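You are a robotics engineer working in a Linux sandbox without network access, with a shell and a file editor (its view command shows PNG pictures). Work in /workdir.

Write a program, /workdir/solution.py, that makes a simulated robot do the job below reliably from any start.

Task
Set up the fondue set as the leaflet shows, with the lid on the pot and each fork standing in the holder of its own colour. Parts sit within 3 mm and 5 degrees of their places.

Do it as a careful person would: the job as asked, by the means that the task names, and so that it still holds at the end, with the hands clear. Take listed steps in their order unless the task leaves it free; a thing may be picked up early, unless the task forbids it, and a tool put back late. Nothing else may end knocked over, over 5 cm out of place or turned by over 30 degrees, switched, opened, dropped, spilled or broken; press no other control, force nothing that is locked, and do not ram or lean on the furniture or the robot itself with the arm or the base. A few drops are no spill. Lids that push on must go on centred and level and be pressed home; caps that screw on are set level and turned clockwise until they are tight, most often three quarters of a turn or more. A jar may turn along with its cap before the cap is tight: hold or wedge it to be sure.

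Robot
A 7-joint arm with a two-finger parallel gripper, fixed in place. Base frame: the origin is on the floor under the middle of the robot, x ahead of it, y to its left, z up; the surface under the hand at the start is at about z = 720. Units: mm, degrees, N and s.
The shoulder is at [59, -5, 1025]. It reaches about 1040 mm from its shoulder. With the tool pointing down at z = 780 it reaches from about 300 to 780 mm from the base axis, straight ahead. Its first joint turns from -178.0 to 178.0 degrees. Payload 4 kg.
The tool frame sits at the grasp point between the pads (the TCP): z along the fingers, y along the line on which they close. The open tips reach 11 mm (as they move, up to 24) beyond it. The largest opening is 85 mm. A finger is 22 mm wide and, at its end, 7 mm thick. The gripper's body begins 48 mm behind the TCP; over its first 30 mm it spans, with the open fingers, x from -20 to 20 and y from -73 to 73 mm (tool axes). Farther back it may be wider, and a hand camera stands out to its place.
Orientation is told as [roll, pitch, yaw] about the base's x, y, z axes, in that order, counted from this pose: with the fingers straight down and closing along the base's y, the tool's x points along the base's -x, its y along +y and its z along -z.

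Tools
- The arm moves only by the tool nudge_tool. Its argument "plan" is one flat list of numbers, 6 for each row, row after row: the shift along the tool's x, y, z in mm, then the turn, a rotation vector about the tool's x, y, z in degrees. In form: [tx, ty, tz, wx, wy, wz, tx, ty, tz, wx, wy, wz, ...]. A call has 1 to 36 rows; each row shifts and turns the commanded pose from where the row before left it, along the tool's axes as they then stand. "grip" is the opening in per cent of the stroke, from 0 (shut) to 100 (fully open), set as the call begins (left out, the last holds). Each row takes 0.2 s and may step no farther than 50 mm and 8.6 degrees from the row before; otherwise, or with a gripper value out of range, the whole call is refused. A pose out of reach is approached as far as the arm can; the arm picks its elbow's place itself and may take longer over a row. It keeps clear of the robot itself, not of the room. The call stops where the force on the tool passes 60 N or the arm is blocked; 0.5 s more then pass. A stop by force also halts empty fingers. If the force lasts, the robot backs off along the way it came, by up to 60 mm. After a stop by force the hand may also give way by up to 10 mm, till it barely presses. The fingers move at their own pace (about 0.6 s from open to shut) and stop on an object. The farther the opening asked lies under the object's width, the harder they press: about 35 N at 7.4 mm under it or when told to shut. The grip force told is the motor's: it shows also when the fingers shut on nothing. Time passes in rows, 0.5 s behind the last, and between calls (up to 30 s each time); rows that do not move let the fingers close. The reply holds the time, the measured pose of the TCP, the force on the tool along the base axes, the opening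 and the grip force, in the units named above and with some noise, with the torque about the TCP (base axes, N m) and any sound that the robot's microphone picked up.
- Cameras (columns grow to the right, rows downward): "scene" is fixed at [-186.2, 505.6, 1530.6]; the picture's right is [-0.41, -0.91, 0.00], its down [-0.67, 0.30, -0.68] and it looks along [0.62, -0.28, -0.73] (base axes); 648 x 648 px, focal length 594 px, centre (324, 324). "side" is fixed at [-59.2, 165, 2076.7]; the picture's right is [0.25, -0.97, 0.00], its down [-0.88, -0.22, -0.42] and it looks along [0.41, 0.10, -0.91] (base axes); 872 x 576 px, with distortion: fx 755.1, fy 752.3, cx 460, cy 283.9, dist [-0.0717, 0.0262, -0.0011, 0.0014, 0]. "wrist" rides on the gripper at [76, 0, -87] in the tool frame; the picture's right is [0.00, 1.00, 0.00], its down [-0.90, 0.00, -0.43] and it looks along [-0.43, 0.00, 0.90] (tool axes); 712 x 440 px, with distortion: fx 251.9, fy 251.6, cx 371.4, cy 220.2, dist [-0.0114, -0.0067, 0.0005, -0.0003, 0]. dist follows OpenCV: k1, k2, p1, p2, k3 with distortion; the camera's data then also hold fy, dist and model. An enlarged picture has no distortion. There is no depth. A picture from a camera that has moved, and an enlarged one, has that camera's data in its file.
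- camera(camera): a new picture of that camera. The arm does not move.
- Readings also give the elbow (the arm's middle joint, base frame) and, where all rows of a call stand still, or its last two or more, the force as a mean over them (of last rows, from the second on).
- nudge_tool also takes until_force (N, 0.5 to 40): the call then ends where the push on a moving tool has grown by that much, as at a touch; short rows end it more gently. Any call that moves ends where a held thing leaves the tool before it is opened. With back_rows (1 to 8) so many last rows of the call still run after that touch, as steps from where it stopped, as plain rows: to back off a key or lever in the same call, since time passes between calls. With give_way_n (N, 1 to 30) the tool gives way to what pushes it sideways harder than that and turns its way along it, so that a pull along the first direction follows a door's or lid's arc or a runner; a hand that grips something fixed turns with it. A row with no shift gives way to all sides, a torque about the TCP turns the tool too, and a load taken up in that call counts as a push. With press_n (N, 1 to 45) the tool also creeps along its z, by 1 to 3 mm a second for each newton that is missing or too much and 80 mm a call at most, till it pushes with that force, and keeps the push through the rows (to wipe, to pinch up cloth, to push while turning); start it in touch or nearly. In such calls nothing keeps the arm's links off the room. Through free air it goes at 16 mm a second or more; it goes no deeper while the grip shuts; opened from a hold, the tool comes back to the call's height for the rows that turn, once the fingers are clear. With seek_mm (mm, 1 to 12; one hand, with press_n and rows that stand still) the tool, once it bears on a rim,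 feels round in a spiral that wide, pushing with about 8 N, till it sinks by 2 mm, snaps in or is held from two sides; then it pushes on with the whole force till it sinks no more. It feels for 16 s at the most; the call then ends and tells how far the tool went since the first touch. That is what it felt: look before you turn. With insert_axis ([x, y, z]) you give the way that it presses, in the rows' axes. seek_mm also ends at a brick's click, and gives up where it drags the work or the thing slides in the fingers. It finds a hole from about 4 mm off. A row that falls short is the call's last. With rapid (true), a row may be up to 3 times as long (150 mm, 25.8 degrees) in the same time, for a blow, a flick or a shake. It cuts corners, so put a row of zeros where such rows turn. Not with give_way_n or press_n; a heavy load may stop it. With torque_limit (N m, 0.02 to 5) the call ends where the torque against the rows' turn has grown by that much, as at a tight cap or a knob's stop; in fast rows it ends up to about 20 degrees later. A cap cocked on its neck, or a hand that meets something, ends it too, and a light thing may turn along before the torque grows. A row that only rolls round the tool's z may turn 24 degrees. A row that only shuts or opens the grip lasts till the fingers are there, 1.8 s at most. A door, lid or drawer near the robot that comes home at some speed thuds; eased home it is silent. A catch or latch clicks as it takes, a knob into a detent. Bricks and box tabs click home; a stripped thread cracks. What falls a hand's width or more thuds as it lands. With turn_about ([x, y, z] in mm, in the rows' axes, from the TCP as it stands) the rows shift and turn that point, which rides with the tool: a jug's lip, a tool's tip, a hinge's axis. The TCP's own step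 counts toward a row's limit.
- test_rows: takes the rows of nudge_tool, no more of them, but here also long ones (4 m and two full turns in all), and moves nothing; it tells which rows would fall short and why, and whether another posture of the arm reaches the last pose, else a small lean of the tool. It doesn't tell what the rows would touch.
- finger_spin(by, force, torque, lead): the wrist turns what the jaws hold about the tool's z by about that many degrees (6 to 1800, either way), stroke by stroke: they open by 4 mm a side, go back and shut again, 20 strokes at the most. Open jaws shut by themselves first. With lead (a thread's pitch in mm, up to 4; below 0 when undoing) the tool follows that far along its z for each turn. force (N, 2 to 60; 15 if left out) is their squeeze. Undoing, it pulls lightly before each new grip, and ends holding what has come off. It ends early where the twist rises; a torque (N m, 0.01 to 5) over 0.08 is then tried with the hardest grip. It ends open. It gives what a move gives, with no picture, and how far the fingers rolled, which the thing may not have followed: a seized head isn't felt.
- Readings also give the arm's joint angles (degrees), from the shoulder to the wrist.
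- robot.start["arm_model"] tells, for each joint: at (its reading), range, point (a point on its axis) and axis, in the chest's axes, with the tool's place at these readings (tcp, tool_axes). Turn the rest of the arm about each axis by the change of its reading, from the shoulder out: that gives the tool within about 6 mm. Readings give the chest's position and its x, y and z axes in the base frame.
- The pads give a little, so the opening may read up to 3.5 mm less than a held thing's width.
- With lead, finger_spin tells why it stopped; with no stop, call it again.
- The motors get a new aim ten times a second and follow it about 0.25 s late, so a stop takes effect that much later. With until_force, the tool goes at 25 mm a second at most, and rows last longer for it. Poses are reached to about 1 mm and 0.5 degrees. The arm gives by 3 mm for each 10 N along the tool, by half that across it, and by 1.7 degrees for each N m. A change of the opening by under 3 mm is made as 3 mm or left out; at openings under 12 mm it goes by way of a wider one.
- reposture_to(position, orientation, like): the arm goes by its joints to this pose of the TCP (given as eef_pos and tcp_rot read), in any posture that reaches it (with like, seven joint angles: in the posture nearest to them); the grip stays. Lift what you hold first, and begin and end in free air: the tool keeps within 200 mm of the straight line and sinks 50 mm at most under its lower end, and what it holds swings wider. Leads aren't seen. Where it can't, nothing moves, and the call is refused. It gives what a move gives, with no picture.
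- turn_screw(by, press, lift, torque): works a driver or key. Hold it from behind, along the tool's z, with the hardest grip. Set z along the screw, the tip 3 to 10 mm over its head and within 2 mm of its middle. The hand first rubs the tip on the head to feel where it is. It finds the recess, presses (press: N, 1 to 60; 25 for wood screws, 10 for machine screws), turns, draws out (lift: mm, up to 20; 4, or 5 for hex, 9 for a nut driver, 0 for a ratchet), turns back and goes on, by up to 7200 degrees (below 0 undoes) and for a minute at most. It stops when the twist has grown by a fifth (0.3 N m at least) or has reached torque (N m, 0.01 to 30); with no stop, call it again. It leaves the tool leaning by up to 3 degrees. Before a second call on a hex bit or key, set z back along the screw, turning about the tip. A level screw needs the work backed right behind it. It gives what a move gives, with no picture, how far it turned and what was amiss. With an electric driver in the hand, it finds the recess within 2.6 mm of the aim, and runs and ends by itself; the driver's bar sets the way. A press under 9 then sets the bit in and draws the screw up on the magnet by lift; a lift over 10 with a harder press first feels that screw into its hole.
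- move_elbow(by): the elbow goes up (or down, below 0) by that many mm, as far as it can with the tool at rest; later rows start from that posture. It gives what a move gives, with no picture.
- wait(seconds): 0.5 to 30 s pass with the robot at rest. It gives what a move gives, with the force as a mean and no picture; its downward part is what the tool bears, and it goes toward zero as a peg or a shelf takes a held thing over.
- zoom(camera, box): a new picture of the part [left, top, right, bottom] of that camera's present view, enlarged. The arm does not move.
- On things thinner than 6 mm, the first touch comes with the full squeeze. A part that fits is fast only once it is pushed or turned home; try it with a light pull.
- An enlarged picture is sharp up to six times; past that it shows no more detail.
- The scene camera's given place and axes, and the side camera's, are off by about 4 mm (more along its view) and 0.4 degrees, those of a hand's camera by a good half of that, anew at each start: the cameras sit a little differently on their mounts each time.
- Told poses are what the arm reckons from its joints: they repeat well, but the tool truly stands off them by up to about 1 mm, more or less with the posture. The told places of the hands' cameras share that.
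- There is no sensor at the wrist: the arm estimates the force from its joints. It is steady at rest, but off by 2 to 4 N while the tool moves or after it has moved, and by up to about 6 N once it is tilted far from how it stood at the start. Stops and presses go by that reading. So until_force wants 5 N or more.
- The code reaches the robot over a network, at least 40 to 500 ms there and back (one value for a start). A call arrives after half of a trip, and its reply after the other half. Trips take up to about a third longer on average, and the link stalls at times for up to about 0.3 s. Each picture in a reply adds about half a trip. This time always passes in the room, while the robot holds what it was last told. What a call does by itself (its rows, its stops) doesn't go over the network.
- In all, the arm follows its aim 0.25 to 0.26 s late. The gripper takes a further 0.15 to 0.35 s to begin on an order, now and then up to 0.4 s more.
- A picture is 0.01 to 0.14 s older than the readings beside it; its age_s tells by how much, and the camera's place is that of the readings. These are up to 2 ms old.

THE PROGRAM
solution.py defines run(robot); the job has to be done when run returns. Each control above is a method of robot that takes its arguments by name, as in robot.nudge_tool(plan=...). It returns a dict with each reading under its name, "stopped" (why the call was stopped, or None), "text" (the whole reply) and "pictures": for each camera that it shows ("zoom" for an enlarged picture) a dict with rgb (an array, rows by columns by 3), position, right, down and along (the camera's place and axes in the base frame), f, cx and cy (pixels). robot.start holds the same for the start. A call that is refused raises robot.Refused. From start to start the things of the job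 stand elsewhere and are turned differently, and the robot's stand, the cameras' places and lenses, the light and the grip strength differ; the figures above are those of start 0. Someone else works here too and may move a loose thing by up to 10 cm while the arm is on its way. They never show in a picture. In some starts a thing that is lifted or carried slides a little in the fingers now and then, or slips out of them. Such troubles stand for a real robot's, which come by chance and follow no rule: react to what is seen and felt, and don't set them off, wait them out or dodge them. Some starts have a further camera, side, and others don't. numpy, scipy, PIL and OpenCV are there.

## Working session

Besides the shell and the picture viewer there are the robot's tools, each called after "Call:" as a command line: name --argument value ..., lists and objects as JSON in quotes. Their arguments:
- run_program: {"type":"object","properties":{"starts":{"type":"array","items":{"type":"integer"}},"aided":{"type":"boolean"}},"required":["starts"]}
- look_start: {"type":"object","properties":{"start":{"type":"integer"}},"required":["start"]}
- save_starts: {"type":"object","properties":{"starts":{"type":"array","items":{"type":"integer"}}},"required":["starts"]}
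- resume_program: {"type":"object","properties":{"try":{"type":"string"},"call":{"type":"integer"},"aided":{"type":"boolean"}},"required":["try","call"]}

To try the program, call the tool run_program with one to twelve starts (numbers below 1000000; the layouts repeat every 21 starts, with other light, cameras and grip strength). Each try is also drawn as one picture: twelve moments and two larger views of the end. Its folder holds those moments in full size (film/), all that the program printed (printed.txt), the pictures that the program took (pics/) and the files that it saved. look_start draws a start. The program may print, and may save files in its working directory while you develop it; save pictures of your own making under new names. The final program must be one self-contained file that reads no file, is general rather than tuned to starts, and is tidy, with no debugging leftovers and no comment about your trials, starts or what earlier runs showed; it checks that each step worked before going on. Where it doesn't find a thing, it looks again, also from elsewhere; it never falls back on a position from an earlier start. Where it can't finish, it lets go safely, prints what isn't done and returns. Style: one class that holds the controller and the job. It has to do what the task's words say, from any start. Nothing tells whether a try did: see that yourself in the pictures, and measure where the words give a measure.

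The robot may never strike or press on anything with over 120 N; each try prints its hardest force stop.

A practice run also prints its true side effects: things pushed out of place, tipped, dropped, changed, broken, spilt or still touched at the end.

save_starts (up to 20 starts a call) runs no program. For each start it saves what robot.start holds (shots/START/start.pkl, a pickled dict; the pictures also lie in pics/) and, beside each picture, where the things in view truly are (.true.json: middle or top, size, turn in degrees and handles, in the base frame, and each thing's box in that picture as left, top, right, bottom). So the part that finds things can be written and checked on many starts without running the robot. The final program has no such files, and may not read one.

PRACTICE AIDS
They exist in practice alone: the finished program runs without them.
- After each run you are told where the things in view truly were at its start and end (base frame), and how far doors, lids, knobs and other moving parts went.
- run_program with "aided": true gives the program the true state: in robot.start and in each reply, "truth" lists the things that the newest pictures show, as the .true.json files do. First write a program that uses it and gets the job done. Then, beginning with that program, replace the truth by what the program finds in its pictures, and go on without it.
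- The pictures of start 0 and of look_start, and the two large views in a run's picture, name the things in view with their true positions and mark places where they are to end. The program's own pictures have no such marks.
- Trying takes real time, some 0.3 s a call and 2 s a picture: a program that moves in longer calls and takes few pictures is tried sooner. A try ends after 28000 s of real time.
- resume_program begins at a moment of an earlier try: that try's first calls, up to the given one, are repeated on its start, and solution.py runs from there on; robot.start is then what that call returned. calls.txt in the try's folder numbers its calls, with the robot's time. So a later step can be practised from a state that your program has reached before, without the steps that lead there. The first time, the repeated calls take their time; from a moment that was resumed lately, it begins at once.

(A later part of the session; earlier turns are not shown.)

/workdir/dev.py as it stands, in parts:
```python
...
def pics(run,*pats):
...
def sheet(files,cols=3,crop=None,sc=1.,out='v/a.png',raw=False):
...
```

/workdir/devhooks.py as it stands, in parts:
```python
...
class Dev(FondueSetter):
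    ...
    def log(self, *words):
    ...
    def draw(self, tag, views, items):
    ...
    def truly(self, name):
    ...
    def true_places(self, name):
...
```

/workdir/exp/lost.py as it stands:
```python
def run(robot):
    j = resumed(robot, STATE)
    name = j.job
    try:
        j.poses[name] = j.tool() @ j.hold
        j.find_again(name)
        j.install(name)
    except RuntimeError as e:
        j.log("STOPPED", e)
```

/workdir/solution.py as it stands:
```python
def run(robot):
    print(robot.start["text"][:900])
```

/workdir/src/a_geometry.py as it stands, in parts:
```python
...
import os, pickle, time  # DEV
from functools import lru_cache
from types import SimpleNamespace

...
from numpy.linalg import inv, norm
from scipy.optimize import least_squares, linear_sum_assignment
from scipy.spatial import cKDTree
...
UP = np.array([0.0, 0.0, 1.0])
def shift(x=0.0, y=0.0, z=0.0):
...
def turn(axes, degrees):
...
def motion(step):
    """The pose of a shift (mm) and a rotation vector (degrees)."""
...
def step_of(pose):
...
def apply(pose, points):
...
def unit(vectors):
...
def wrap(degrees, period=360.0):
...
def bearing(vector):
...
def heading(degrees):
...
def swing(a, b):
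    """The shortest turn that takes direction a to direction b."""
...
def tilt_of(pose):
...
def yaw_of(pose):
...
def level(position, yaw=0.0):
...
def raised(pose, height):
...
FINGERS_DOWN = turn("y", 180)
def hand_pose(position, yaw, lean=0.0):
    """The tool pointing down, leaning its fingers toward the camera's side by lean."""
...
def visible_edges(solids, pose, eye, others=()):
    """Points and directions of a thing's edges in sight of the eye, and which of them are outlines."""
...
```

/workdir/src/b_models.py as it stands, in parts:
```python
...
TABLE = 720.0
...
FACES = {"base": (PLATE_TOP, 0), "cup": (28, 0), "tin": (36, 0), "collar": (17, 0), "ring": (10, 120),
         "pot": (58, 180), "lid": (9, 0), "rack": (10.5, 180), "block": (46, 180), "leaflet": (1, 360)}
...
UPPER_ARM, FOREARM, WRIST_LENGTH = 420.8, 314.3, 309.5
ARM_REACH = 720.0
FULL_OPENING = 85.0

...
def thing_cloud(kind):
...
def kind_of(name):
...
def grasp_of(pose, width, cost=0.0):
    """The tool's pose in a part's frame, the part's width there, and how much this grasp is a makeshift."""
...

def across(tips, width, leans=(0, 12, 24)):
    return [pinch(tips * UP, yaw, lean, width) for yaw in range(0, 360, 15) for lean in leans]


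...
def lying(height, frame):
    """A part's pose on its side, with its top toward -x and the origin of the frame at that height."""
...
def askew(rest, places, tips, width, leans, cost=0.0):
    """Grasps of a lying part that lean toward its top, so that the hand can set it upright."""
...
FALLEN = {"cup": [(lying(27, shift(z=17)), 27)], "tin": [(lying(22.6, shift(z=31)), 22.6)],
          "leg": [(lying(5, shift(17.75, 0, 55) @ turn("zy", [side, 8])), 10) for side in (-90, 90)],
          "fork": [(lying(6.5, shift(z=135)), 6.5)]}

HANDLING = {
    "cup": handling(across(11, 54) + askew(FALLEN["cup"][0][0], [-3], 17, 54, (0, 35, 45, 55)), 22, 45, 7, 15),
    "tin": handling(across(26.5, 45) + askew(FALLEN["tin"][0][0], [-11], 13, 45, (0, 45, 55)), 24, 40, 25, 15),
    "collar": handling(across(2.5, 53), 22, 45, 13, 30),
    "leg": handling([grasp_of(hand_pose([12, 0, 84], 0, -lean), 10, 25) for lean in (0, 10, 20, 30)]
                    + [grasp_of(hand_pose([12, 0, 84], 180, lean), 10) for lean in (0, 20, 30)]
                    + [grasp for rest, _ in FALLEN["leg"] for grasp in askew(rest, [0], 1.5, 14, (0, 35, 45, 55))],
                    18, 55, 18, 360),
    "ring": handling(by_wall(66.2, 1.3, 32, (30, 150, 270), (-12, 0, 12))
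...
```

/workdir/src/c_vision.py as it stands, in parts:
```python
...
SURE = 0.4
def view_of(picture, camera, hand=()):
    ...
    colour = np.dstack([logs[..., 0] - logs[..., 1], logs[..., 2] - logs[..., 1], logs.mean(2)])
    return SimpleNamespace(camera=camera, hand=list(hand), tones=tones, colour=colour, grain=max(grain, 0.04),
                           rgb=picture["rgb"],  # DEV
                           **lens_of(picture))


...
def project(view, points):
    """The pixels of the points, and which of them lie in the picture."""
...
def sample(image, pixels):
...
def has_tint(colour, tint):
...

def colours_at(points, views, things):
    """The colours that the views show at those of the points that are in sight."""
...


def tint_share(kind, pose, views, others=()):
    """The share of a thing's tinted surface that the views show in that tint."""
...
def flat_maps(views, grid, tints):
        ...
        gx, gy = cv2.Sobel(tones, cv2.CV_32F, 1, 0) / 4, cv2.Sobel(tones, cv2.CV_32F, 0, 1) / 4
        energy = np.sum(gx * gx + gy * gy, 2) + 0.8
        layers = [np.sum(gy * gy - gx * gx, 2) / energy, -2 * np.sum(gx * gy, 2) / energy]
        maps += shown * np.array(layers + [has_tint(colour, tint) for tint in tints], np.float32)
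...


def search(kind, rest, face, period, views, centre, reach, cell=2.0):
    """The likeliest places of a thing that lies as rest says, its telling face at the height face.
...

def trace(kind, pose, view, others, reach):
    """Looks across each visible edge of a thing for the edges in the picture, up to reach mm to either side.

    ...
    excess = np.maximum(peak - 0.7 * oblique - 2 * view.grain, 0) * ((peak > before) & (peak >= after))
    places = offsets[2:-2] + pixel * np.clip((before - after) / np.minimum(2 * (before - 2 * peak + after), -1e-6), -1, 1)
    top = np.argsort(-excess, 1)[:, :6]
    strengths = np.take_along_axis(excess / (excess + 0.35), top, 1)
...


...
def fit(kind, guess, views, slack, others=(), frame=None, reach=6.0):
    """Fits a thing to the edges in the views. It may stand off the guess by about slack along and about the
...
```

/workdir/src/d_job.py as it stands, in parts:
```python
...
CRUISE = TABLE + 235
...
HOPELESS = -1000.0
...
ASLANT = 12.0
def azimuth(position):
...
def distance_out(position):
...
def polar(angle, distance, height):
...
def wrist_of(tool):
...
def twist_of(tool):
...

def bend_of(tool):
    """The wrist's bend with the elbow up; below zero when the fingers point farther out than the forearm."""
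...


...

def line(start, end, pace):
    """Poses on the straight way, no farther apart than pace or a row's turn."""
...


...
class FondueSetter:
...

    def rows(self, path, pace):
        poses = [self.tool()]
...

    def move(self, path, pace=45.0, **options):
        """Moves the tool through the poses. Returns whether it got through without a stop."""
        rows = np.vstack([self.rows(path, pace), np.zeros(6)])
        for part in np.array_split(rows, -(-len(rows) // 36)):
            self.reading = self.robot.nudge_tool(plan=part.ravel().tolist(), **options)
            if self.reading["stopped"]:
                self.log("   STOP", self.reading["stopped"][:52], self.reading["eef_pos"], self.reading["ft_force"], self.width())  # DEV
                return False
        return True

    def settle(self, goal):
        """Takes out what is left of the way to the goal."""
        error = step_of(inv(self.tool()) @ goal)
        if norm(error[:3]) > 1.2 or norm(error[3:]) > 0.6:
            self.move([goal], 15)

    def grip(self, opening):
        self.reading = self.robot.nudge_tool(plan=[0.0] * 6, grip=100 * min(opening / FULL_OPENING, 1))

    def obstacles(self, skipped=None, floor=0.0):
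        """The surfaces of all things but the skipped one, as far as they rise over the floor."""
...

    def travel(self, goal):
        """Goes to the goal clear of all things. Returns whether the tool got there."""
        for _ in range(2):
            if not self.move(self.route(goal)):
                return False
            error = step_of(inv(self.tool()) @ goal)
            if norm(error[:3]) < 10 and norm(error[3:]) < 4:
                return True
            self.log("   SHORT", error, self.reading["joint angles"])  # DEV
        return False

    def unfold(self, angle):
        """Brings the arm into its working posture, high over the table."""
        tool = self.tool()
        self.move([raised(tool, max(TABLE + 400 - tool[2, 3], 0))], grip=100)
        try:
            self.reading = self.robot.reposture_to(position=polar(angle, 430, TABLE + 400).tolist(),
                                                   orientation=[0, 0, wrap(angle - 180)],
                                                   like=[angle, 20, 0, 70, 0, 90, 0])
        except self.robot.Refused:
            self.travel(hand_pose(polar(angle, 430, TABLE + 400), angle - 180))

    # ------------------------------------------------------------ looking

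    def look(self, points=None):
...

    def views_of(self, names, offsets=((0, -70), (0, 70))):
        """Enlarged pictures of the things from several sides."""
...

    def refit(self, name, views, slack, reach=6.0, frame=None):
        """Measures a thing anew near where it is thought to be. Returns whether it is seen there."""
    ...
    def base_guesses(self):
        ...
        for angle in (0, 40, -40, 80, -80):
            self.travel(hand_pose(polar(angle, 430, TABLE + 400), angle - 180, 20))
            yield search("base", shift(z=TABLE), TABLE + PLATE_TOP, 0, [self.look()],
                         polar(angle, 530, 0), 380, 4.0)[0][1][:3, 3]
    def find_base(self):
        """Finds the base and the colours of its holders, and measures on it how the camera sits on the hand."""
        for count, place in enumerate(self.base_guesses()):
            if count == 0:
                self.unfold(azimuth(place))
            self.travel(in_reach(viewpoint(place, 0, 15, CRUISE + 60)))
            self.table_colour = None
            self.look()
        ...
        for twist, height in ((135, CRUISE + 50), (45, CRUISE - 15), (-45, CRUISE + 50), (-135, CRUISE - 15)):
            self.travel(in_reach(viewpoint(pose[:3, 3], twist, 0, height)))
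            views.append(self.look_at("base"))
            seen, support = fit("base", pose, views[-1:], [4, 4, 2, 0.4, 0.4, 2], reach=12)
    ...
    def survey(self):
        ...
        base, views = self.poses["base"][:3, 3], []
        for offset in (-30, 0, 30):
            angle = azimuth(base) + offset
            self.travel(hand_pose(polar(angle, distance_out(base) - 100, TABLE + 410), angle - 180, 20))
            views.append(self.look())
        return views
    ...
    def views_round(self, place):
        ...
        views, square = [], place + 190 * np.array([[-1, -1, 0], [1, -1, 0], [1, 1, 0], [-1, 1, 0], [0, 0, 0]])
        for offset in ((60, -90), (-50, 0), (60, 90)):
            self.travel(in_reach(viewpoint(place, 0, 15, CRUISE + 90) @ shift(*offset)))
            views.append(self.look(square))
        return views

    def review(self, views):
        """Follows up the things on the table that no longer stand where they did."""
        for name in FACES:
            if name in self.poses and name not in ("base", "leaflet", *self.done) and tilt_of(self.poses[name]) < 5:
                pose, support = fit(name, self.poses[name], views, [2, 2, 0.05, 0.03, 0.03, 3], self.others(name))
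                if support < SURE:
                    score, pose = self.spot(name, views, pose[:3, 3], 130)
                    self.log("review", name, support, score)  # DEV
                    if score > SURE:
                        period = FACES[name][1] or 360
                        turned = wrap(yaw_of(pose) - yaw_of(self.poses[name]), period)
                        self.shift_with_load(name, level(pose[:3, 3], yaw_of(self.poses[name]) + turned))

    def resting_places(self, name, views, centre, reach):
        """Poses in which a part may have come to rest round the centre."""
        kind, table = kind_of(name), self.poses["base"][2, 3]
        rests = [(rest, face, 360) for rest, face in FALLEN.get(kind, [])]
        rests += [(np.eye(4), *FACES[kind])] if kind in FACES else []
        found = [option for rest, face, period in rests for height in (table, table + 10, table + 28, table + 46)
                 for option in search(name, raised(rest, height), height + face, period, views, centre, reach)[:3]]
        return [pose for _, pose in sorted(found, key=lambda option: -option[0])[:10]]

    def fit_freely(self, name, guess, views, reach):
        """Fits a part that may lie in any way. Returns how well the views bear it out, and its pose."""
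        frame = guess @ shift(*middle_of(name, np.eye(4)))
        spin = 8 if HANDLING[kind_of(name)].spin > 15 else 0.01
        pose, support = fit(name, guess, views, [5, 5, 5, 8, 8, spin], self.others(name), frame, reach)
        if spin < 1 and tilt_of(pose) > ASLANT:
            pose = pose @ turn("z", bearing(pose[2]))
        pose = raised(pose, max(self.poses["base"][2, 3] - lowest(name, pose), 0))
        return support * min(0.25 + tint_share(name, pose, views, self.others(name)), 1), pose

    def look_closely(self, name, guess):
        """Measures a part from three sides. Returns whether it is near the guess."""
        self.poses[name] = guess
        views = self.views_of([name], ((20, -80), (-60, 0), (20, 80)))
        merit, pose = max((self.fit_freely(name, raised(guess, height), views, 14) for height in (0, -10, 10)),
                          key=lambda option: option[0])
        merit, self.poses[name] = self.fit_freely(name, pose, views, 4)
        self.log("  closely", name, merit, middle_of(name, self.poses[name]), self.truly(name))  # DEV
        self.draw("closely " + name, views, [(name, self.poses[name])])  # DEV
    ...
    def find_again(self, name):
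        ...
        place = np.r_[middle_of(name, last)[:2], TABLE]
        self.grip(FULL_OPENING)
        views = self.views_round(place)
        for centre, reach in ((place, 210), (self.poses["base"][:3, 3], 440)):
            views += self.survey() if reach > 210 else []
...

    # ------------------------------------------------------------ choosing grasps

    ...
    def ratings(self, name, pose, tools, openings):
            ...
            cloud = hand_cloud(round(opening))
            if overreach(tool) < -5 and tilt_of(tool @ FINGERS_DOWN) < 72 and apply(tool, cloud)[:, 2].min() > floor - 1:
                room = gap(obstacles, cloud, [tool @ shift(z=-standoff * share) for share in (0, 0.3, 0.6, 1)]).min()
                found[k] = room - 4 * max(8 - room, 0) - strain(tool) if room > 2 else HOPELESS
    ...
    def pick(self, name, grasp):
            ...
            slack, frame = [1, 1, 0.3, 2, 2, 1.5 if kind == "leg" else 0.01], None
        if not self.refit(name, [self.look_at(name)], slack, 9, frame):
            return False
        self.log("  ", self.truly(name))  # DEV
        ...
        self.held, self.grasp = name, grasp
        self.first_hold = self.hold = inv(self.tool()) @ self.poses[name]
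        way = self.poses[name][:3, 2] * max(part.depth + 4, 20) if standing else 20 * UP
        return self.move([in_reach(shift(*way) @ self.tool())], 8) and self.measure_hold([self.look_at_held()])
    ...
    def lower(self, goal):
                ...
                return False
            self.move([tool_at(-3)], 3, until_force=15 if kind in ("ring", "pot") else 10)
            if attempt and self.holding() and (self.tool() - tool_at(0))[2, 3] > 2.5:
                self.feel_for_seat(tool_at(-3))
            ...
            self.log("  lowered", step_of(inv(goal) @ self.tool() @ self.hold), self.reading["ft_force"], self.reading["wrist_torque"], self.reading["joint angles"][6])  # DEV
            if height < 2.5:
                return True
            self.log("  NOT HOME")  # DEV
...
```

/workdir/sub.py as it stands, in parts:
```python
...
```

```bash
cd /workdir && cat > e1.py <<'E'
from sub import *
sub(m,'''[grasp_of(hand_pose([12, 0, 84], 0, -lean), 10, 25) for lean in (0, 10, 20, 30)]
                    + [grasp_of(hand_pose([12, 0, 84], 180, lean), 10) for lean in (0, 20, 30)]''',
'''[grasp_of(hand_pose([12, 0, 84], 0, -lean), 10) for lean in (0, 10, 20, 30)]
                    + [grasp_of(hand_pose([12, 0, 84], 180, lean), 10, 45) for lean in (0, 20, 30)]''')
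sub(m,'def across(tips, width, leans=(0, 12, 24)):','def across(tips, width, leans=(0, 12, 24, -12)):')
sub(m,'''          "leg": [(lying(5, shift(17.75, 0, 55) @ turn("zy", [side, 8])), 10) for side in (-90, 90)],
''','''          "leg": [(lying(height, shift(17.75, 0, 55) @ turn("zy", [side, pitch])), face) for side, pitch, height, face in
                  ((-90, 8, 5, 10), (90, 8, 5, 10), (0, 8, 20.4, 21), (180, 15, 7.4, 19))],
''')
sub(m,'''                    + [grasp for rest, _ in FALLEN["leg"] for grasp in askew(rest, [0], 1.5, 14, (0, 35, 45, 55))],
''','''                    + [grasp for (rest, _), tips, width in zip(FALLEN["leg"], (1.5, 1.5, 11, 2), (14, 14, 10, 10))
                       for grasp in askew(rest, [0], tips, width, (0, 25, 35, 45, 55))],
''')
between(j,'def bend_of(tool):','def line(start','''def posture(tool, radius):
    """The angles of shoulder, elbow and wrist, with the elbow up and the wrist that far out.

    The wrist's angle is below zero when the fingers point farther out than the forearm.
    """
    wrist = wrist_of(tool)
    span = np.clip(np.hypot(radius, wrist[2]), 150, UPPER_ARM + FOREARM - 1)
    elbow = np.arccos((span ** 2 - UPPER_ARM ** 2 - FOREARM ** 2) / (2 * UPPER_ARM * FOREARM))
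    forearm = np.arctan2(radius, wrist[2]) + np.arctan2(UPPER_ARM * np.sin(elbow), FOREARM + UPPER_ARM * np.cos(elbow))
    out, up = tool[:2, 2] @ unit(wrist[:2]), tool[2, 2]
    bend = np.arccos(np.clip(out * np.sin(forearm) + up * np.cos(forearm), -1, 1))
    return np.degrees([forearm - elbow, elbow, np.copysign(bend, out * np.cos(forearm) - up * np.sin(forearm))])


def bend_of(tool):
    return posture(tool, norm(wrist_of(tool)[:2]))[2]


def leeway(tool):
    """The least and the greatest shift away from the robot with which the arm reaches the pose in that posture."""
    radii = np.arange(150.0, UPPER_ARM + FOREARM, 3.0)
    shoulder, elbow, bend = posture(tool, radii)
    shifts = radii[(shoulder > 8) & (elbow > 23) & (elbow < 142) & (bend < 113)] - norm(wrist_of(tool)[:2])
    return (shifts[0], shifts[-1]) if len(shifts) else (0.0, 0.0)


def in_reach(tool):
    least, most = leeway(tool)
    return shift(*np.clip(0, least + 3, most - 3) * heading(bearing(wrist_of(tool)))) @ tool


def strain(tool):
    """How awkward the pose is for the arm."""
    twist, (least, most) = abs(twist_of(tool)), leeway(tool)
    if min(-least, most) < 3:
        return -HOPELESS
    return (0.25 * tilt_of(tool @ FINGERS_DOWN) + 0.01 * twist + 0.4 * max(twist - 155, 0)
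            + max(20 - bend_of(tool), 0) + 0.2 * max(30 - min(-least, most), 0))


def close_to(tool, goal, distance, angle):
    error = step_of(inv(tool) @ goal)
    return norm(error[:3]) < distance and norm(error[3:]) < angle


''')
sub(m,'ARM_REACH = 720.0\n','')
between(j,'    def rows(self, path, pace):','    def grip(self','''    def move(self, path, pace=45.0, **options):
        """Moves the tool through the poses. Returns whether it got through, with no stop and in reach."""
        while path:
            poses = [self.tool()]
            for pose in path:
                poses += line(poses[-1], pose, pace)
            poses, path = poses[:36], poses[36:]
            rows = [step_of(inv(a) @ b) for a, b in zip(poses, poses[1:])] + [np.zeros(6)]
            self.reading = self.robot.nudge_tool(plan=np.ravel(rows).tolist(), **options)
            if self.reading["stopped"] or not close_to(self.tool(), poses[-1], 7, 3):
                self.log("   STOP" if self.reading["stopped"] else "   SHORT", (self.reading["stopped"] or "".join(l[48:] for l in self.reading["text"].splitlines() if "out of reach" in l))[:70], self.reading["eef_pos"], self.reading["ft_force"] if self.reading["stopped"] else self.reading["joint angles"], self.width())  # DEV
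                return False
        return True

    def settle(self, goal):
        """Takes out what is left of the way to the goal."""
        if not close_to(self.tool(), goal, 1.2, 0.6):
            self.move([goal], 15)

''')
between(j,'    def travel(self, goal):','    # ------------------------------------------------------------ looking','''    def travel(self, goal):
        """Goes to the goal clear of all things. Returns whether the tool got there."""
        for attempt in range(3):
            if attempt == 2:
                self.unfold(azimuth(self.tool()[:3, 3]))
            if self.move(self.route(goal)):
                self.log("   joints", self.reading["joint angles"])  # DEV
                return True
            if self.reading["stopped"]:
                break
        return False

    def unfold(self, angle):
        """Brings the arm into its working posture, high over the table."""
        for height in (TABLE + 300, TABLE + 400):
            if self.tool()[2, 3] < height:
                self.move([in_reach(raised(self.tool(), height - self.tool()[2, 3]))])
        if self.tool()[2, 3] > TABLE + 290:
            with suppress(self.robot.Refused):
                self.reading = self.robot.reposture_to(position=polar(angle, 460, TABLE + 400).tolist(),
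                                                       orientation=[0, 0, wrap(angle - 180)],
                                                       like=[angle, 20, 0, 70, 0, 90, 0])

''')
sub(g,'from functools import lru_cache\n','from contextlib import suppress\nfrom functools import lru_cache\n')
sub(g,'from scipy.optimize','from scipy.ndimage import label\nfrom scipy.optimize')
between(j,'    def views_of(self, names','    def refit(','''    def face(self, target, offset=(0, 0), twist=0.0, height=CRUISE):
        """Goes to a pose from which the camera sees the target, the tool standing aside by the offset."""
        obstacles, cloud = self.obstacles(), self.load()
        wishes = [viewpoint(target, twist, lean, height + rise) @ shift(*offset)
                  for rise in (0, 50, 110) for lean in (0, 15, -15, 30, -30)]
        goals = [in_reach(wish) for wish in wishes]
        ratings = gap(obstacles, cloud, goals) - 0.1 * norm(np.subtract(goals, wishes)[:, :3, 3], axis=1)
        self.travel(goals[np.round(ratings).argmax()])

    def views_of(self, names, offsets=((0, -70), (0, 70))):
        """Enlarged pictures of the things from several sides."""
        views = []
        for offset in offsets:
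            self.face(middle_of(names[0], self.poses[names[0]]), offset)
            views.append(self.look_at(*names))
        return views

''')
sub(j,'''            self.travel(hand_pose(polar(angle, 430, TABLE + 400), angle - 180, 20))
''','''            self.travel(in_reach(hand_pose(polar(angle, 430, TABLE + 400), angle - 180, 15)))
''')
sub(j,'''                self.unfold(azimuth(place))
            self.travel(in_reach(viewpoint(place, 0, 15, CRUISE + 60)))
''','''                self.unfold(azimuth(place))
            self.face(place, height=CRUISE + 60)
''')
sub(j,'''            self.travel(in_reach(viewpoint(pose[:3, 3], twist, 0, height)))
''','''            self.face(pose[:3, 3], twist=twist, height=height)
''')
sub(j,'''        for offset in (-30, 0, 30):
            angle = azimuth(base) + offset
            self.travel(hand_pose(polar(angle, distance_out(base) - 100, TABLE + 410), angle - 180, 20))
''','''        for offset, lean in ((-36, 5), (-20, 25), (0, 5), (20, 25), (36, 5)):
            angle = azimuth(base) + offset
            self.travel(in_reach(hand_pose(polar(angle, distance_out(base) - 100, TABLE + 400), angle - 180, lean)))
''')
sub(j,'''        for offset in ((60, -90), (-50, 0), (60, 90)):
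            self.travel(in_reach(viewpoint(place, 0, 15, CRUISE + 90) @ shift(*offset)))
''','''        for offset in ((50, -130), (-90, 0), (50, 130)):
            self.face(place, offset, height=CRUISE + 70)
''')
sub(j,'''            if overreach(tool) < -5 and tilt_of(tool @ FINGERS_DOWN) < 72 and apply(tool, cloud)[:, 2].min() > floor - 1:
''','''            if tilt_of(tool @ FINGERS_DOWN) < 72 and apply(tool, cloud)[:, 2].min() > floor - 1:
''')
sub(j,'''        self.first_hold = self.hold = inv(self.tool()) @ self.poses[name]
''','''        miss = step_of(inv(self.tool()) @ goal) * [1, 0, 1, 0, 1, 0]
        self.first_hold = self.hold = motion(miss) @ inv(grasp.pose)
''')
# explaining away
sub(v,'''    return SimpleNamespace(camera=camera, hand=list(hand), tones=tones, colour=colour, grain=max(grain, 0.04),
''','''    return SimpleNamespace(camera=camera, hand=list(hand), tones=tones, colour=colour, grain=max(grain, 0.04),
                           heeded=np.ones(rgb.shape[:2], np.float32),
''')
sub(v,'''        energy = np.sum(gx * gx + gy * gy, 2) + 0.8
''','''        energy = (np.sum(gx * gx + gy * gy, 2) + 0.8) / np.maximum(sample(view.heeded, pixels), 1e-3)
''')
sub(v,'''    places = offsets[2:-2] + pixel * np.clip((before - after) / np.minimum(2 * (before - 2 * peak + after), -1e-6), -1, 1)
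''','''    excess *= sample(view.heeded, middle[:, 2:-2])
    curvature = np.minimum(before - 2 * peak + after, -1e-6)
    places = offsets[2:-2] + pixel * np.clip((before - after) / (2 * curvature), -1, 1)
''')
sub(v,'''def colours_at(''','''def apart_from(view, things):
    """The view without the edges that the known things account for."""
    heeded, eye = np.ones_like(view.heeded), view.camera[:3, 3]
    for solids, pose in things:
        points, directions, _ = visible_edges(solids, pose, eye)
        ends, inside = project(view, points[:, None] + directions[:, None] * [[-3], [3]])
        breadth = int(2 + 2 * view.focal[0] / norm(pose[:3, 3] - eye))
        cv2.polylines(heeded, list(np.round(ends[inside.any(1)]).astype(np.int32)), False, 0, breadth)
    return SimpleNamespace(**{**vars(view), "heeded": heeded})


def colours_at(''')
sub(v,'''def trace(kind''','''def rods(tint, views, things, centre, reach, cell=4.0):
    """Poses along the rods of that tint that the views show round the centre, apart from the known things."""
    steps = np.arange(-reach, reach, cell)
    grid = centre + np.stack(np.meshgrid(steps, steps, np.arange(cell / 2, 200, cell)), -1)
    votes = []
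    for view in views:
        verdict = np.where(has_tint(view.colour, tint), 1, -2).astype(np.float32)
        for solids, pose in [*things, *view.hand]:
            for body in solids:
                pixels, inside = project(view, apply(pose, body.skin))
                if body.tint in (tint, None) and inside.any():
                    cv2.fillConvexPoly(verdict, cv2.convexHull(np.round(pixels[inside]).astype(np.int32)), 0)
        pixels, shown = project(view, grid.reshape(len(steps), -1, 3))
        votes.append((sample(verdict, pixels) * shown).reshape(grid.shape[:3]))
    labels = label(np.sum(votes, 0) > 1.7, np.ones((3, 3, 3)))[0]
    found = []
    for number in 1 + np.argsort(-np.bincount(labels.ravel())[1:])[:12]:
        points = grid[labels == number]
        middle = points.mean(0)
        axis = np.linalg.svd(points - middle, full_matrices=False)[2][0]
        if 35 < np.ptp(points @ axis) < 120:
            found += [shift(*middle) @ swing(UP, sign * axis) for sign in (-1, 1)]
    return found[:8]


def trace(kind''')
between(j,'    def review(self','    # ------------------------------------------------------------ choosing grasps','''    def review(self, views):
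        """Follows up the things on the table that are in view, but no longer stand where they did."""
        for name, pose in list(self.poses.items()):
            if name in FACES and name not in ("base", "leaflet", *self.done) and tilt_of(pose) < 5:
                shown = [view for view in views if project(view, apply(pose, thing_cloud(name)))[1].all()]
                if len(shown) > 1 and fit(name, pose, shown, [2, 2, 0.05, 0.03, 0.03, 3], self.others(name))[1] < SURE:
                    score, found = self.spot(name, self.novel(name, views), pose[:3, 3], 130)
                    self.log("review", name, score)  # DEV
                    if score > SURE:
                        turned = wrap(yaw_of(found) - yaw_of(pose), FACES[name][1] or 360)
                        self.shift_with_load(name, level(found[:3, 3], yaw_of(pose) + turned))

    def novel(self, name, views):
        return [apart_from(view, self.others(name)) for view in views]

    def resting_places(self, name, views, centre, reach):
        """Poses in which a part may have come to rest round the centre."""
        kind, table = kind_of(name), self.poses["base"][2, 3]
        rests = [(rest, face, 360) for rest, face in FALLEN.get(kind, [])]
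        rests += [(np.eye(4), *FACES[kind])] if kind in FACES else []
        found = [option for rest, face, period in rests for height in (table, table + 10, table + 28, table + 46)
                 for option in search(name, raised(rest, height), height + face, period, views, centre, reach)[:3]]
        poses = [pose for _, pose in sorted(found, key=lambda option: -option[0])[:12]]
        if kind == "fork":
            handles = rods(name.split()[0], views, self.others(name), np.r_[centre[:2], table], reach)
            poses = poses[:4] + [handle @ shift(z=-130) for handle in handles]
        return poses

    def fit_freely(self, name, guess, views, reach):
        """Fits a part that may lie in any way. Returns how well the views bear it out, and its pose."""
        frame = guess @ shift(*middle_of(name, np.eye(4)))
        spin = 8 if HANDLING[kind_of(name)].spin > 15 else 0.01
        pose, support = fit(name, guess, views, [5, 5, 5, 8, 8, spin], self.others(name), frame, reach)
        if spin < 1 and tilt_of(pose) > ASLANT:
            pose = pose @ turn("z", bearing(pose[2]))
        pose = raised(pose, max(self.poses["base"][2, 3] - lowest(name, pose), 0))
        return support * min(0.25 + tint_share(name, pose, views, self.others(name)), 1), pose

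    def look_closely(self, name, guess):
        """Measures a part from three sides. Returns whether it is near the guess, either way round."""
        self.poses[name] = guess
        views = self.novel(name, self.views_of([name], ((20, -80), (-60, 0), (20, 80))))
        pivot = {"leg": shift(10, 0, 49) @ turn("y", 8), "fork": shift(z=130)}.get(kind_of(name))
        flips = [(0, 0)] if pivot is None else [(0, 0), (180, 0)]
        flips += [(0, 180), (180, 180)] if kind_of(name) == "leg" else []
        starts = [guess @ pivot @ turn("xz", flip) @ inv(pivot) if any(flip) else guess for flip in flips]
        options = [self.fit_freely(name, raised(start, rise), views, 14) for start in starts for rise in (0, -10, 10)]
        self.log("  options", np.array([o[0] for o in options]))  # DEV
        merit, self.poses[name] = self.fit_freely(name, max(options, key=lambda option: option[0])[1], views, 4)
        self.log("  closely", name, merit, middle_of(name, self.poses[name]), self.truly(name))  # DEV
        self.draw("closely " + name, views, [(name, self.poses[name])])  # DEV
        if merit < SURE:
            del self.poses[name]
        return merit >= SURE

    def find_again(self, name):
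        """Looks for a part that is not where it should be: round where it last was, then all over the table."""
        last = self.poses.pop(name)
        place = np.r_[middle_of(name, last)[:2], TABLE]
        self.grip(FULL_OPENING)
        seen, tried = self.views_round(place), []
        for centre, reach in ((place, 210), (self.poses["base"][:3, 3], 440)):
            seen += self.survey() if reach > 210 else []
            self.review(seen)
            views = self.novel(name, seen)
            guesses = [last, self.homes[name], self.seat_of(name), *self.resting_places(name, views, centre, reach)]
            options = sorted((self.fit_freely(name, guess, views, 12) for guess in guesses), key=lambda pair: -pair[0])
            self.log("again", name, [(round(float(a), 2), np.round(middle_of(name, p)).astype(int).tolist(), round(tilt_of(p))) for a, p in options[:4]], self.true_places(name))  # DEV
            self.draw("again " + name, views[-3:], [(name, options[0][1])])  # DEV
            for merit, pose in options:
                middle = middle_of(name, pose)
                if len(tried) < reach / 70 and merit > 0.12 and all(norm(middle - other) > 20 for other in tried):
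                    tried.append(middle)
                    if self.look_closely(name, pose):
                        return
        raise RuntimeError(f"the {name} is not to be found")

''')
sub(j,'''            self.move([tool_at(-3)], 3, until_force=15 if kind in ("ring", "pot") else 10)
            if attempt and self.holding()''','''            self.move([tool_at(-3)], 3, until_force=15 if kind in ("ring", "pot") else 10)
            if attempt == 2 and self.holding()''')
sub(j,'''            if height < 2.5:
''','''            if height < 2.5 and norm((self.tool() - tool_at(0))[:2, 3]) < 5.5:
''')
sub(j,'''        for count, place in enumerate(self.base_guesses()):
''','''        self.grip(FULL_OPENING)
        for count, place in enumerate(self.base_guesses()):
''')
E
python3 e1.py && python3 build.py && python3 - <<'E'
exec(open('solution.py').read())
for pos,rot in (([500.8,308.3,949.6],[-1.1,28.6,42.3]),([523.3,145.8,1089.3],[0,0,0])):
    t=shift(*pos)@turn("xyz",rot)@FINGERS_DOWN
    print(posture(t,norm(wrist_of(t)[:2])),leeway(t))
for z in (740,850,955,1025,1120):
    print(z,[np.round(np.array(leeway(hand_pose(polar(0,500,z),180,l)))+500).tolist() for l in (-30,0,15,30)])
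E
```

```text
1621 lines
[ 61.63  29.05 117.68] (np.float64(-399.5240217963956), np.float64(-18.524021796395573))
[24.06 67.84 88.1 ] (np.float64(-113.7000411776799), np.float64(129.2999588223201))
740 [[106.0, 565.0], [261.0, 720.0], [341.0, 800.0], [416.0, 875.0]]
850 [[88.0, 556.0], [225.0, 705.0], [311.0, 788.0], [398.0, 869.0]]
955 [[130.0, 505.0], [321.0, 678.0], [392.0, 761.0], [440.0, 845.0]]
1025 [[181.0, 445.0], [357.0, 648.0], [431.0, 734.0], [491.0, 821.0]]
1120 [[214.0, 283.0], [375.0, 594.0], [455.0, 683.0], [524.0, 776.0]]
```

```bash
cd /workdir && python3 build.py exp/lost.py runs/015_start9/state_99_lost_first_leg.pkl
```

```text
resume 015_start9 99
1636 lines
```

Call:
resume_program --try "015_start9" --call 99 --aided true

```text
start 9: the program ran to its end; ended at 382 s after 61 calls; force stops 0; side effects: none; picture: runs/019_start9/film.png
truly, at the start (base frame, mm): fondue stand base middle [488.0, 374.0, 749.0], turned -45.0 degrees; burner cup middle [243.0, 278.0, 734.0], turned 26.0 degrees; fuel tin middle [356.0, 252.0, 738.0], turned -80.0 degrees; flame collar middle [414.0, 197.0, 728.0], turned -61.0 degrees; bowed leg middle [374.0, 683.0, 781.0], turned 50.0 degrees; bowed leg middle [415.0, 650.0, 781.0], turned 50.0 degrees; bowed leg middle [455.0, 617.0, 781.0], turned 50.0 degrees; pot ring middle [305.0, 530.0, 725.0], turned -20.0 degrees; fondue pot middle [771.0, 196.0, 751.0], turned -122.0 degrees; pot lid middle [553.0, 125.0, 740.0], turned -47.0 degrees; red fondue fork middle [218.0, 444.0, 808.0], turned -45.0 degrees; yellow fondue fork middle [157.0, 444.0, 808.0], turned -45.0 degrees; green fondue fork middle [248.0, 414.0, 808.0], turned -45.0 degrees; blue fondue fork middle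 [187.0, 413.0, 808.0], turned -45.0 degrees; white fondue fork middle [217.0, 383.0, 808.0], turned -45.0 degrees; orange fondue fork middle [188.0, 475.0, 808.0], turned -45.0 degrees
truly, at the end (base frame, mm): fondue stand base middle [488.0, 374.0, 749.0], turned -45.0 degrees; burner cup middle [489.0, 374.0, 743.0], turned -74.0 degrees; fuel tin middle [489.0, 373.0, 751.0], turned -74.0 degrees; flame collar middle [489.0, 372.0, 765.0], turned -46.0 degrees; bowed leg middle [375.0, 683.0, 781.0], turned 50.0 degrees; bowed leg middle [414.0, 649.0, 781.0], turned 50.0 degrees; bowed leg middle [487.0, 654.0, 736.0], turned 50.0 degrees; pot ring middle [305.0, 530.0, 725.0], turned -20.0 degrees; fondue pot middle [771.0, 196.0, 751.0], turned -122.0 degrees; pot lid middle [553.0, 125.0, 740.0], turned -47.0 degrees; red fondue fork middle [218.0, 444.0, 808.0], turned -45.0 degrees; yellow fondue fork middle [157.0, 444.0, 808.0], turned -45.0 degrees; green fondue fork middle [248.0, 414.0, 808.0], turned -45.0 degrees; blue fondue fork middle [187.0, 413.0, 808.0], turned -45.0 degrees; white fondue fork middle [217.0, 383.0, 808.0], turned -45.0 degrees; orange fondue fork middle [188.0, 475.0, 808.0], turned -45.0 degrees
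```

```bash
cd /workdir && cat $(ls -d runs/019*)/log.txt | sed 's/  */ /g' | cut -c1-260
```

```text
 224.5 #103 joints [81.9, 47.9, 46.3, 44.7, -33.5, 81.5, 2.8]
 224.5 #104 MOVED bowed leg [455.0, 617.0, 803.0] -> [487.0, 654.0, 736.0] tilt 84 job first leg tcp [350.7, 624.0, 1038.0]
 227.9 #105 joints [67.4, 48.9, 42.3, 41.2, -30.7, 97.5, 13.4]
 231.2 #107 joints [56.3, 47.6, 43.3, 44.1, -37.4, 82.9, 26.8]
 231.2 #108 again first leg [(0.46, [488, 654, 735], 85), (0.28, [487, 664, 731], 82), (0.28, [485, 663, 735], 78), (0.28, [473, 636, 739], 83)] [([375.0, 683.0, 781.0], 5), ([414.0, 649.0, 781.0], 5), ([487.0, 654.0, 736.0], 84)]
 246.2 #109 joints [78.3, 53.9, 43.1, 46.3, -35.8, 74.0, 8.4]
 249.4 #111 joints [78.3, 43.2, 42.6, 73.4, -35.1, 60.2, 23.3]
 252.6 #113 joints [63.5, 53.7, 40.9, 46.1, -37.0, 74.4, 22.2]
 252.6 #114 options [0.39 0.37 0.37 0.22 0.2 0.22 0.28 0.15 0.31 0.25 0.14 0.24]
 252.6 #114 closely first leg 0.39 [487.65 654.44 735.31] TRUE-mine [-0.6 -0.4 0.7] tilt 84/83.6
 258.8 #115 joints [81.0, 50.3, 42.8, 54.2, -34.4, 70.4, 10.2]
 261.7 #117 joints [66.6, 59.1, 41.4, 31.7, -34.9, 95.5, 11.1]
 264.6 #119 joints [65.6, 50.5, 42.1, 53.7, -37.8, 71.8, 25.5]
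 264.6 #120 options [0.24 0.14 0.26 0.25 0.19 0.21 0.2 0.24 0.23 0.22 0.23 0.22]
 264.6 #120 closely first leg 0.29 [473.17 637.33 744.5 ] TRUE-mine [13.8 16.7 -8.5] tilt 84/85.7 OFF
 270.4 #121 joints [70.7, 46.4, 45.6, 63.2, -31.7, 81.7, 12.0]
 273.6 #123 joints [71.5, 36.3, 49.7, 84.1, -28.1, 72.8, 23.7]
 276.8 #125 joints [55.3, 46.6, 46.1, 63.0, -32.0, 82.1, 28.2]
 276.8 #126 options [0.08 0.07 0.2 0.11 0.08 0.1 0.07 0.12 0.12 0.11 0.12 0.13]
 276.8 #126 closely first leg 0.19 [496.02 401.99 751.44] TRUE-mine [ -9. 252. -15.4] tilt 84/78.2 OFF
 284.4 #127 joints [44.0, 24.2, 63.1, 73.6, -23.1, 89.7, 20.3]
 287.7 #129 joints [70.3, 13.0, 62.8, 89.7, -18.5, 60.5, 15.9]
 291.3 #131 joints [74.9, 21.9, 53.3, 73.3, -18.7, 88.3, 16.7]
 294.8 #133 joints [99.4, 9.9, 46.8, 90.0, -11.8, 58.5, 10.7]
 298.1 #135 joints [101.8, 19.2, 37.4, 72.9, -12.3, 86.4, 10.7]
 298.1 #136 again first leg [(0.3, [734, 776, 769], 89), (0.28, [488, 655, 734], 73), (0.27, [162, 166, 735], 81), (0.25, [115, 221, 735], 76)] [([375.0, 683.0, 781.0], 5), ([414.0, 649.0, 781.0], 5), ([487.0, 654.0, 736.0], 84)]
 334.0 #137 joints [61.7, 62.2, 31.0, 28.2, -27.8, 63.2, 1.8]
 337.0 #139 joints [57.6, 57.3, 31.3, 37.4, -31.6, 60.4, 11.3]
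 340.0 #141 joints [48.9, 58.1, 29.5, 27.3, -32.4, 68.2, 14.3]
 340.0 #142 options [0.01 0.01 0.01 0.01 0.02 0.01 0.02 0.02 0.01 0.01 0.01 0.01]
 340.0 #142 closely first leg 0.03 [739.25 766.8 758.98] TRUE-mine [-252.3 -112.8 -23. ] tilt 84/83.9 OFF
 350.8 #143 joints [81.3, 10.9, 10.8, 116.3, -5.6, 67.5, -9.5]
 353.7 #145 joints [72.7, 18.6, 18.7, 105.2, -3.1, 87.3, 6.2]
 356.7 #147 joints [62.9, 11.1, 22.2, 116.5, 0.3, 67.4, 17.8]
 356.7 #148 options [0.16 0.16 0.19 0.11 0.16 0.15 0.16 0.1 0.17 0.14 0.11 0.14]
 356.7 #148 closely first leg 0.19 [158.28 164.7 741.52] TRUE-mine [255.7 484.3 39.5] tilt 5/74.2 OFF
 363.2 #149 joints [92.3, 15.3, 4.4, 110.4, -4.2, 69.5, -9.8]
 366.1 #151 joints [83.0, 21.7, 9.9, 99.5, -2.2, 88.9, 3.8]
 369.1 #153 joints [73.3, 14.9, 12.5, 110.9, 0.9, 69.2, 14.6]
 369.1 #154 options [0.08 0.07 0.09 0.09 0.08 0.1 0.12 0.08 0.12 0.07 0.09 0.08]
 369.1 #154 closely first leg 0.12 [114.55 219.85 739.85] TRUE-mine [299.4 429.2 41.2] tilt 5/91.9 OFF
 375.1 #155 joints [90.9, 13.7, -1.1, 112.4, -3.3, 68.4, -11.4]
 378.1 #157 joints [80.7, 19.2, 2.5, 103.4, -0.3, 87.5, 0.8]
 381.1 #159 joints [70.1, 13.7, 5.6, 112.6, 2.5, 68.5, 13.1]
 381.1 #160 options [0.2 0.2 0.21 0.19 0.19 0.09 0.18 0.19 0.16 0.21 0.19 0.19]
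 381.1 #160 closely first leg 0.2 [105.14 227.46 753.78] TRUE-mine [308.9 421.5 27.2] tilt 5/80.2 OFF
 381.1 #160 STOPPED the first leg is not to be found
```

```bash
cd /workdir && python3 -c "
from dev import *
fs=pics('019_start9','*closely*')[:3]
sheet(fs,cols=3,crop=(120,590))
vs=[load(f) for f in fs]; name,pose=vs[0].d['items'][0]
oth=[(SOLIDS[n],p) for n,p in vs[0].d['poses'].items() if n not in (name,'leaflet')]
for V in (vs,[apart_from(v,oth) for v in vs]):
    print(fit(name,pose,V,[1]*6,oth,None,2)[1],tint_share(name,pose,V,oth))
c=colours_at(apply(pose,thing_cloud('leg')),vs,[(SOLIDS['leg'],pose)]); print(np.percentile(np.hypot(c[:,0],c[:,1]),[10,50,90]),np.percentile(c,[10,50,90],axis=0))
"
```

```text
0.5132705898493981 0.518918918918919
0.5012469904039768 0.518918918918919
[0.03 0.22 0.32] [[-0.22 -0.2  -1.4 ]
 [-0.11  0.12 -1.08]
 [ 0.18  0.18 -0.29]]
```

View /workdir/v/a.png

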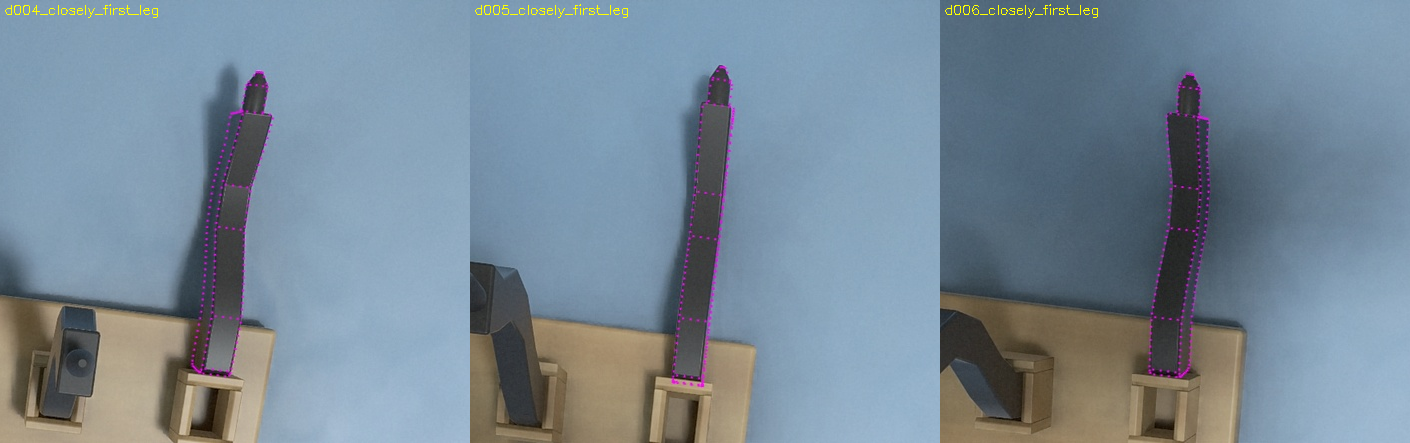

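```bash
cd /workdir && cat > e2.py <<'E'
from sub import *
sub(j,'min(0.25 + tint_share(name, pose, views, self.others(name)), 1), pose','min(0.2 + 1.5 * tint_share(name, pose, views, self.others(name)), 1), pose')
sub(j,'''"""Measures a part from three sides. Returns whether it is near the guess, either way round."""''','''"""Fits a part near the guess, either way round, to close views from three sides."""''')
between(j,'        if merit < SURE:\n            del self.poses[name]','    def find_again','''        return merit, self.poses.pop(name)

''')
between(j,'            for merit, pose in options:\n','        raise RuntimeError(f"the {name} is not to be found")\n\n    # ------------------------------------------------------------ choosing','''            for merit, pose in options:
                middle = middle_of(name, pose)
                if len(tried) < tries and merit > 0.12 and all(norm(middle - other) > 20 for other in tried):
                    tried.append(middle)
                    best = max(best, self.look_closely(name, pose), key=lambda option: option[0])
                if best[0] > SURE + 0.05:
                    break
            if best[0] > least:
                self.poses[name] = best[1]
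                return
''')
sub(j,'''        seen, tried = self.views_round(place), []
        for centre, reach in ((place, 210), (self.poses["base"][:3, 3], 440)):
''','''        seen, tried, best = self.views_round(place), [], (0.0, None)
        for centre, reach, tries, least in ((place, 210, 3, 0.35), (self.poses["base"][:3, 3], 440, 6, 0.28)):
''')
sub(j,'''        if not self.refit(name, [self.look_at(name)], slack, 9, frame):
''','''        if not self.refit(name, [self.look_at(name)], slack, 9, frame) and standing:
''')
sub(j,'''                self.log("   joints", self.reading["joint angles"])  # DEV
''','''                print(self.robot.n, self.reading["joint angles"], np.round(posture(goal, norm(wrist_of(goal)[:2]))), file=open("joints.txt", "a"))  # DEV
''')
E
python3 e2.py && python3 build.py exp/lost.py runs/015_start9/state_99_lost_first_leg.pkl
```

```text
resume 015_start9 99
1638 lines
```

Call:
resume_program --try "015_start9" --call 99 --aided true

```text
start 9: the program ran to its end; ended at 252 s after 15 calls; force stops 0; side effects: none; picture: runs/020_start9/film.png
truly, at the start (base frame, mm): fondue stand base middle [488.0, 374.0, 749.0], turned -45.0 degrees; burner cup middle [243.0, 278.0, 734.0], turned 26.0 degrees; fuel tin middle [356.0, 252.0, 738.0], turned -80.0 degrees; flame collar middle [414.0, 197.0, 728.0], turned -61.0 degrees; bowed leg middle [374.0, 683.0, 781.0], turned 50.0 degrees; bowed leg middle [415.0, 650.0, 781.0], turned 50.0 degrees; bowed leg middle [455.0, 617.0, 781.0], turned 50.0 degrees; pot ring middle [305.0, 530.0, 725.0], turned -20.0 degrees; fondue pot middle [771.0, 196.0, 751.0], turned -122.0 degrees; pot lid middle [553.0, 125.0, 740.0], turned -47.0 degrees;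 red fondue fork middle [218.0, 444.0, 808.0], turned -45.0 degrees; yellow fondue fork middle [157.0, 444.0, 808.0], turned -45.0 degrees; green fondue fork middle [248.0, 414.0, 808.0], turned -45.0 degrees; blue fondue fork middle [187.0, 413.0, 808.0], turned -45.0 degrees; white fondue fork middle [217.0, 383.0, 808.0], turned -45.0 degrees; orange fondue fork middle [188.0, 475.0, 808.0], turned -45.0 degrees
truly, at the end (base frame, mm): fondue stand base middle [488.0, 374.0, 749.0], turned -45.0 degrees; burner cup middle [489.0, 374.0, 743.0], turned -74.0 degrees; fuel tin middle [489.0, 373.0, 751.0], turned -74.0 degrees; flame collar middle [489.0, 372.0, 765.0], turned -46.0 degrees; bowed leg middle [375.0, 683.0, 781.0], turned 50.0 degrees; bowed leg middle [414.0, 649.0, 781.0], turned 50.0 degrees; bowed leg middle [487.0, 654.0, 736.0], turned 50.0 degrees; pot ring middle [305.0, 530.0, 725.0], turned -20.0 degrees; fondue pot middle [771.0, 196.0, 751.0], turned -122.0 degrees; pot lid middle [553.0, 125.0, 740.0], turned -47.0 degrees; red fondue fork middle [218.0, 444.0, 808.0], turned -45.0 degrees; yellow fondue fork middle [157.0, 444.0, 808.0], turned -45.0 degrees; green fondue fork middle [248.0, 414.0, 808.0], turned -45.0 degrees; blue fondue fork middle [187.0, 413.0, 808.0], turned -45.0 degrees; white fondue fork middle [217.0, 383.0, 808.0], turned -45.0 degrees; orange fondue fork middle [188.0, 475.0, 808.0], turned -45.0 degrees
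```

```bash
cd /workdir && cat > lg.sh <<'E'
#!/bin/bash
cat $(ls -d runs/${1:-0}* | tail -1)/log.txt | sed 's/  */ /g' | grep -vE "${2:-XXXX}" | cut -c1-${3:-190}
E
chmod +x lg.sh; ./lg.sh
```

```text
 224.5 #104 MOVED bowed leg [455.0, 617.0, 803.0] -> [487.0, 654.0, 736.0] tilt 84 job first leg tcp [350.7, 624.0, 1038.0]
 231.2 #108 again first leg [(0.42, [487, 653, 735], 85), (0.37, [480, 643, 727], 90), (0.35, [487, 652, 736], 105), (0.34, [487, 652, 737], 105)] [([375.0, 683.0, 781.0], 5), ([414.0, 649.0
 252.0 #114 options [0.47 0.47 0.46 0.26 0.26 0.25 0.25 0.19 0.34 0.3 0.31 0.3 ]
 252.0 #114 closely first leg 0.49 [487.6 654.46 735.3 ] TRUE-mine [-0.6 -0.5 0.7] tilt 84/83.5
 252.0 #114 STOPPED the first leg lies where the fingers cannot get at it
```

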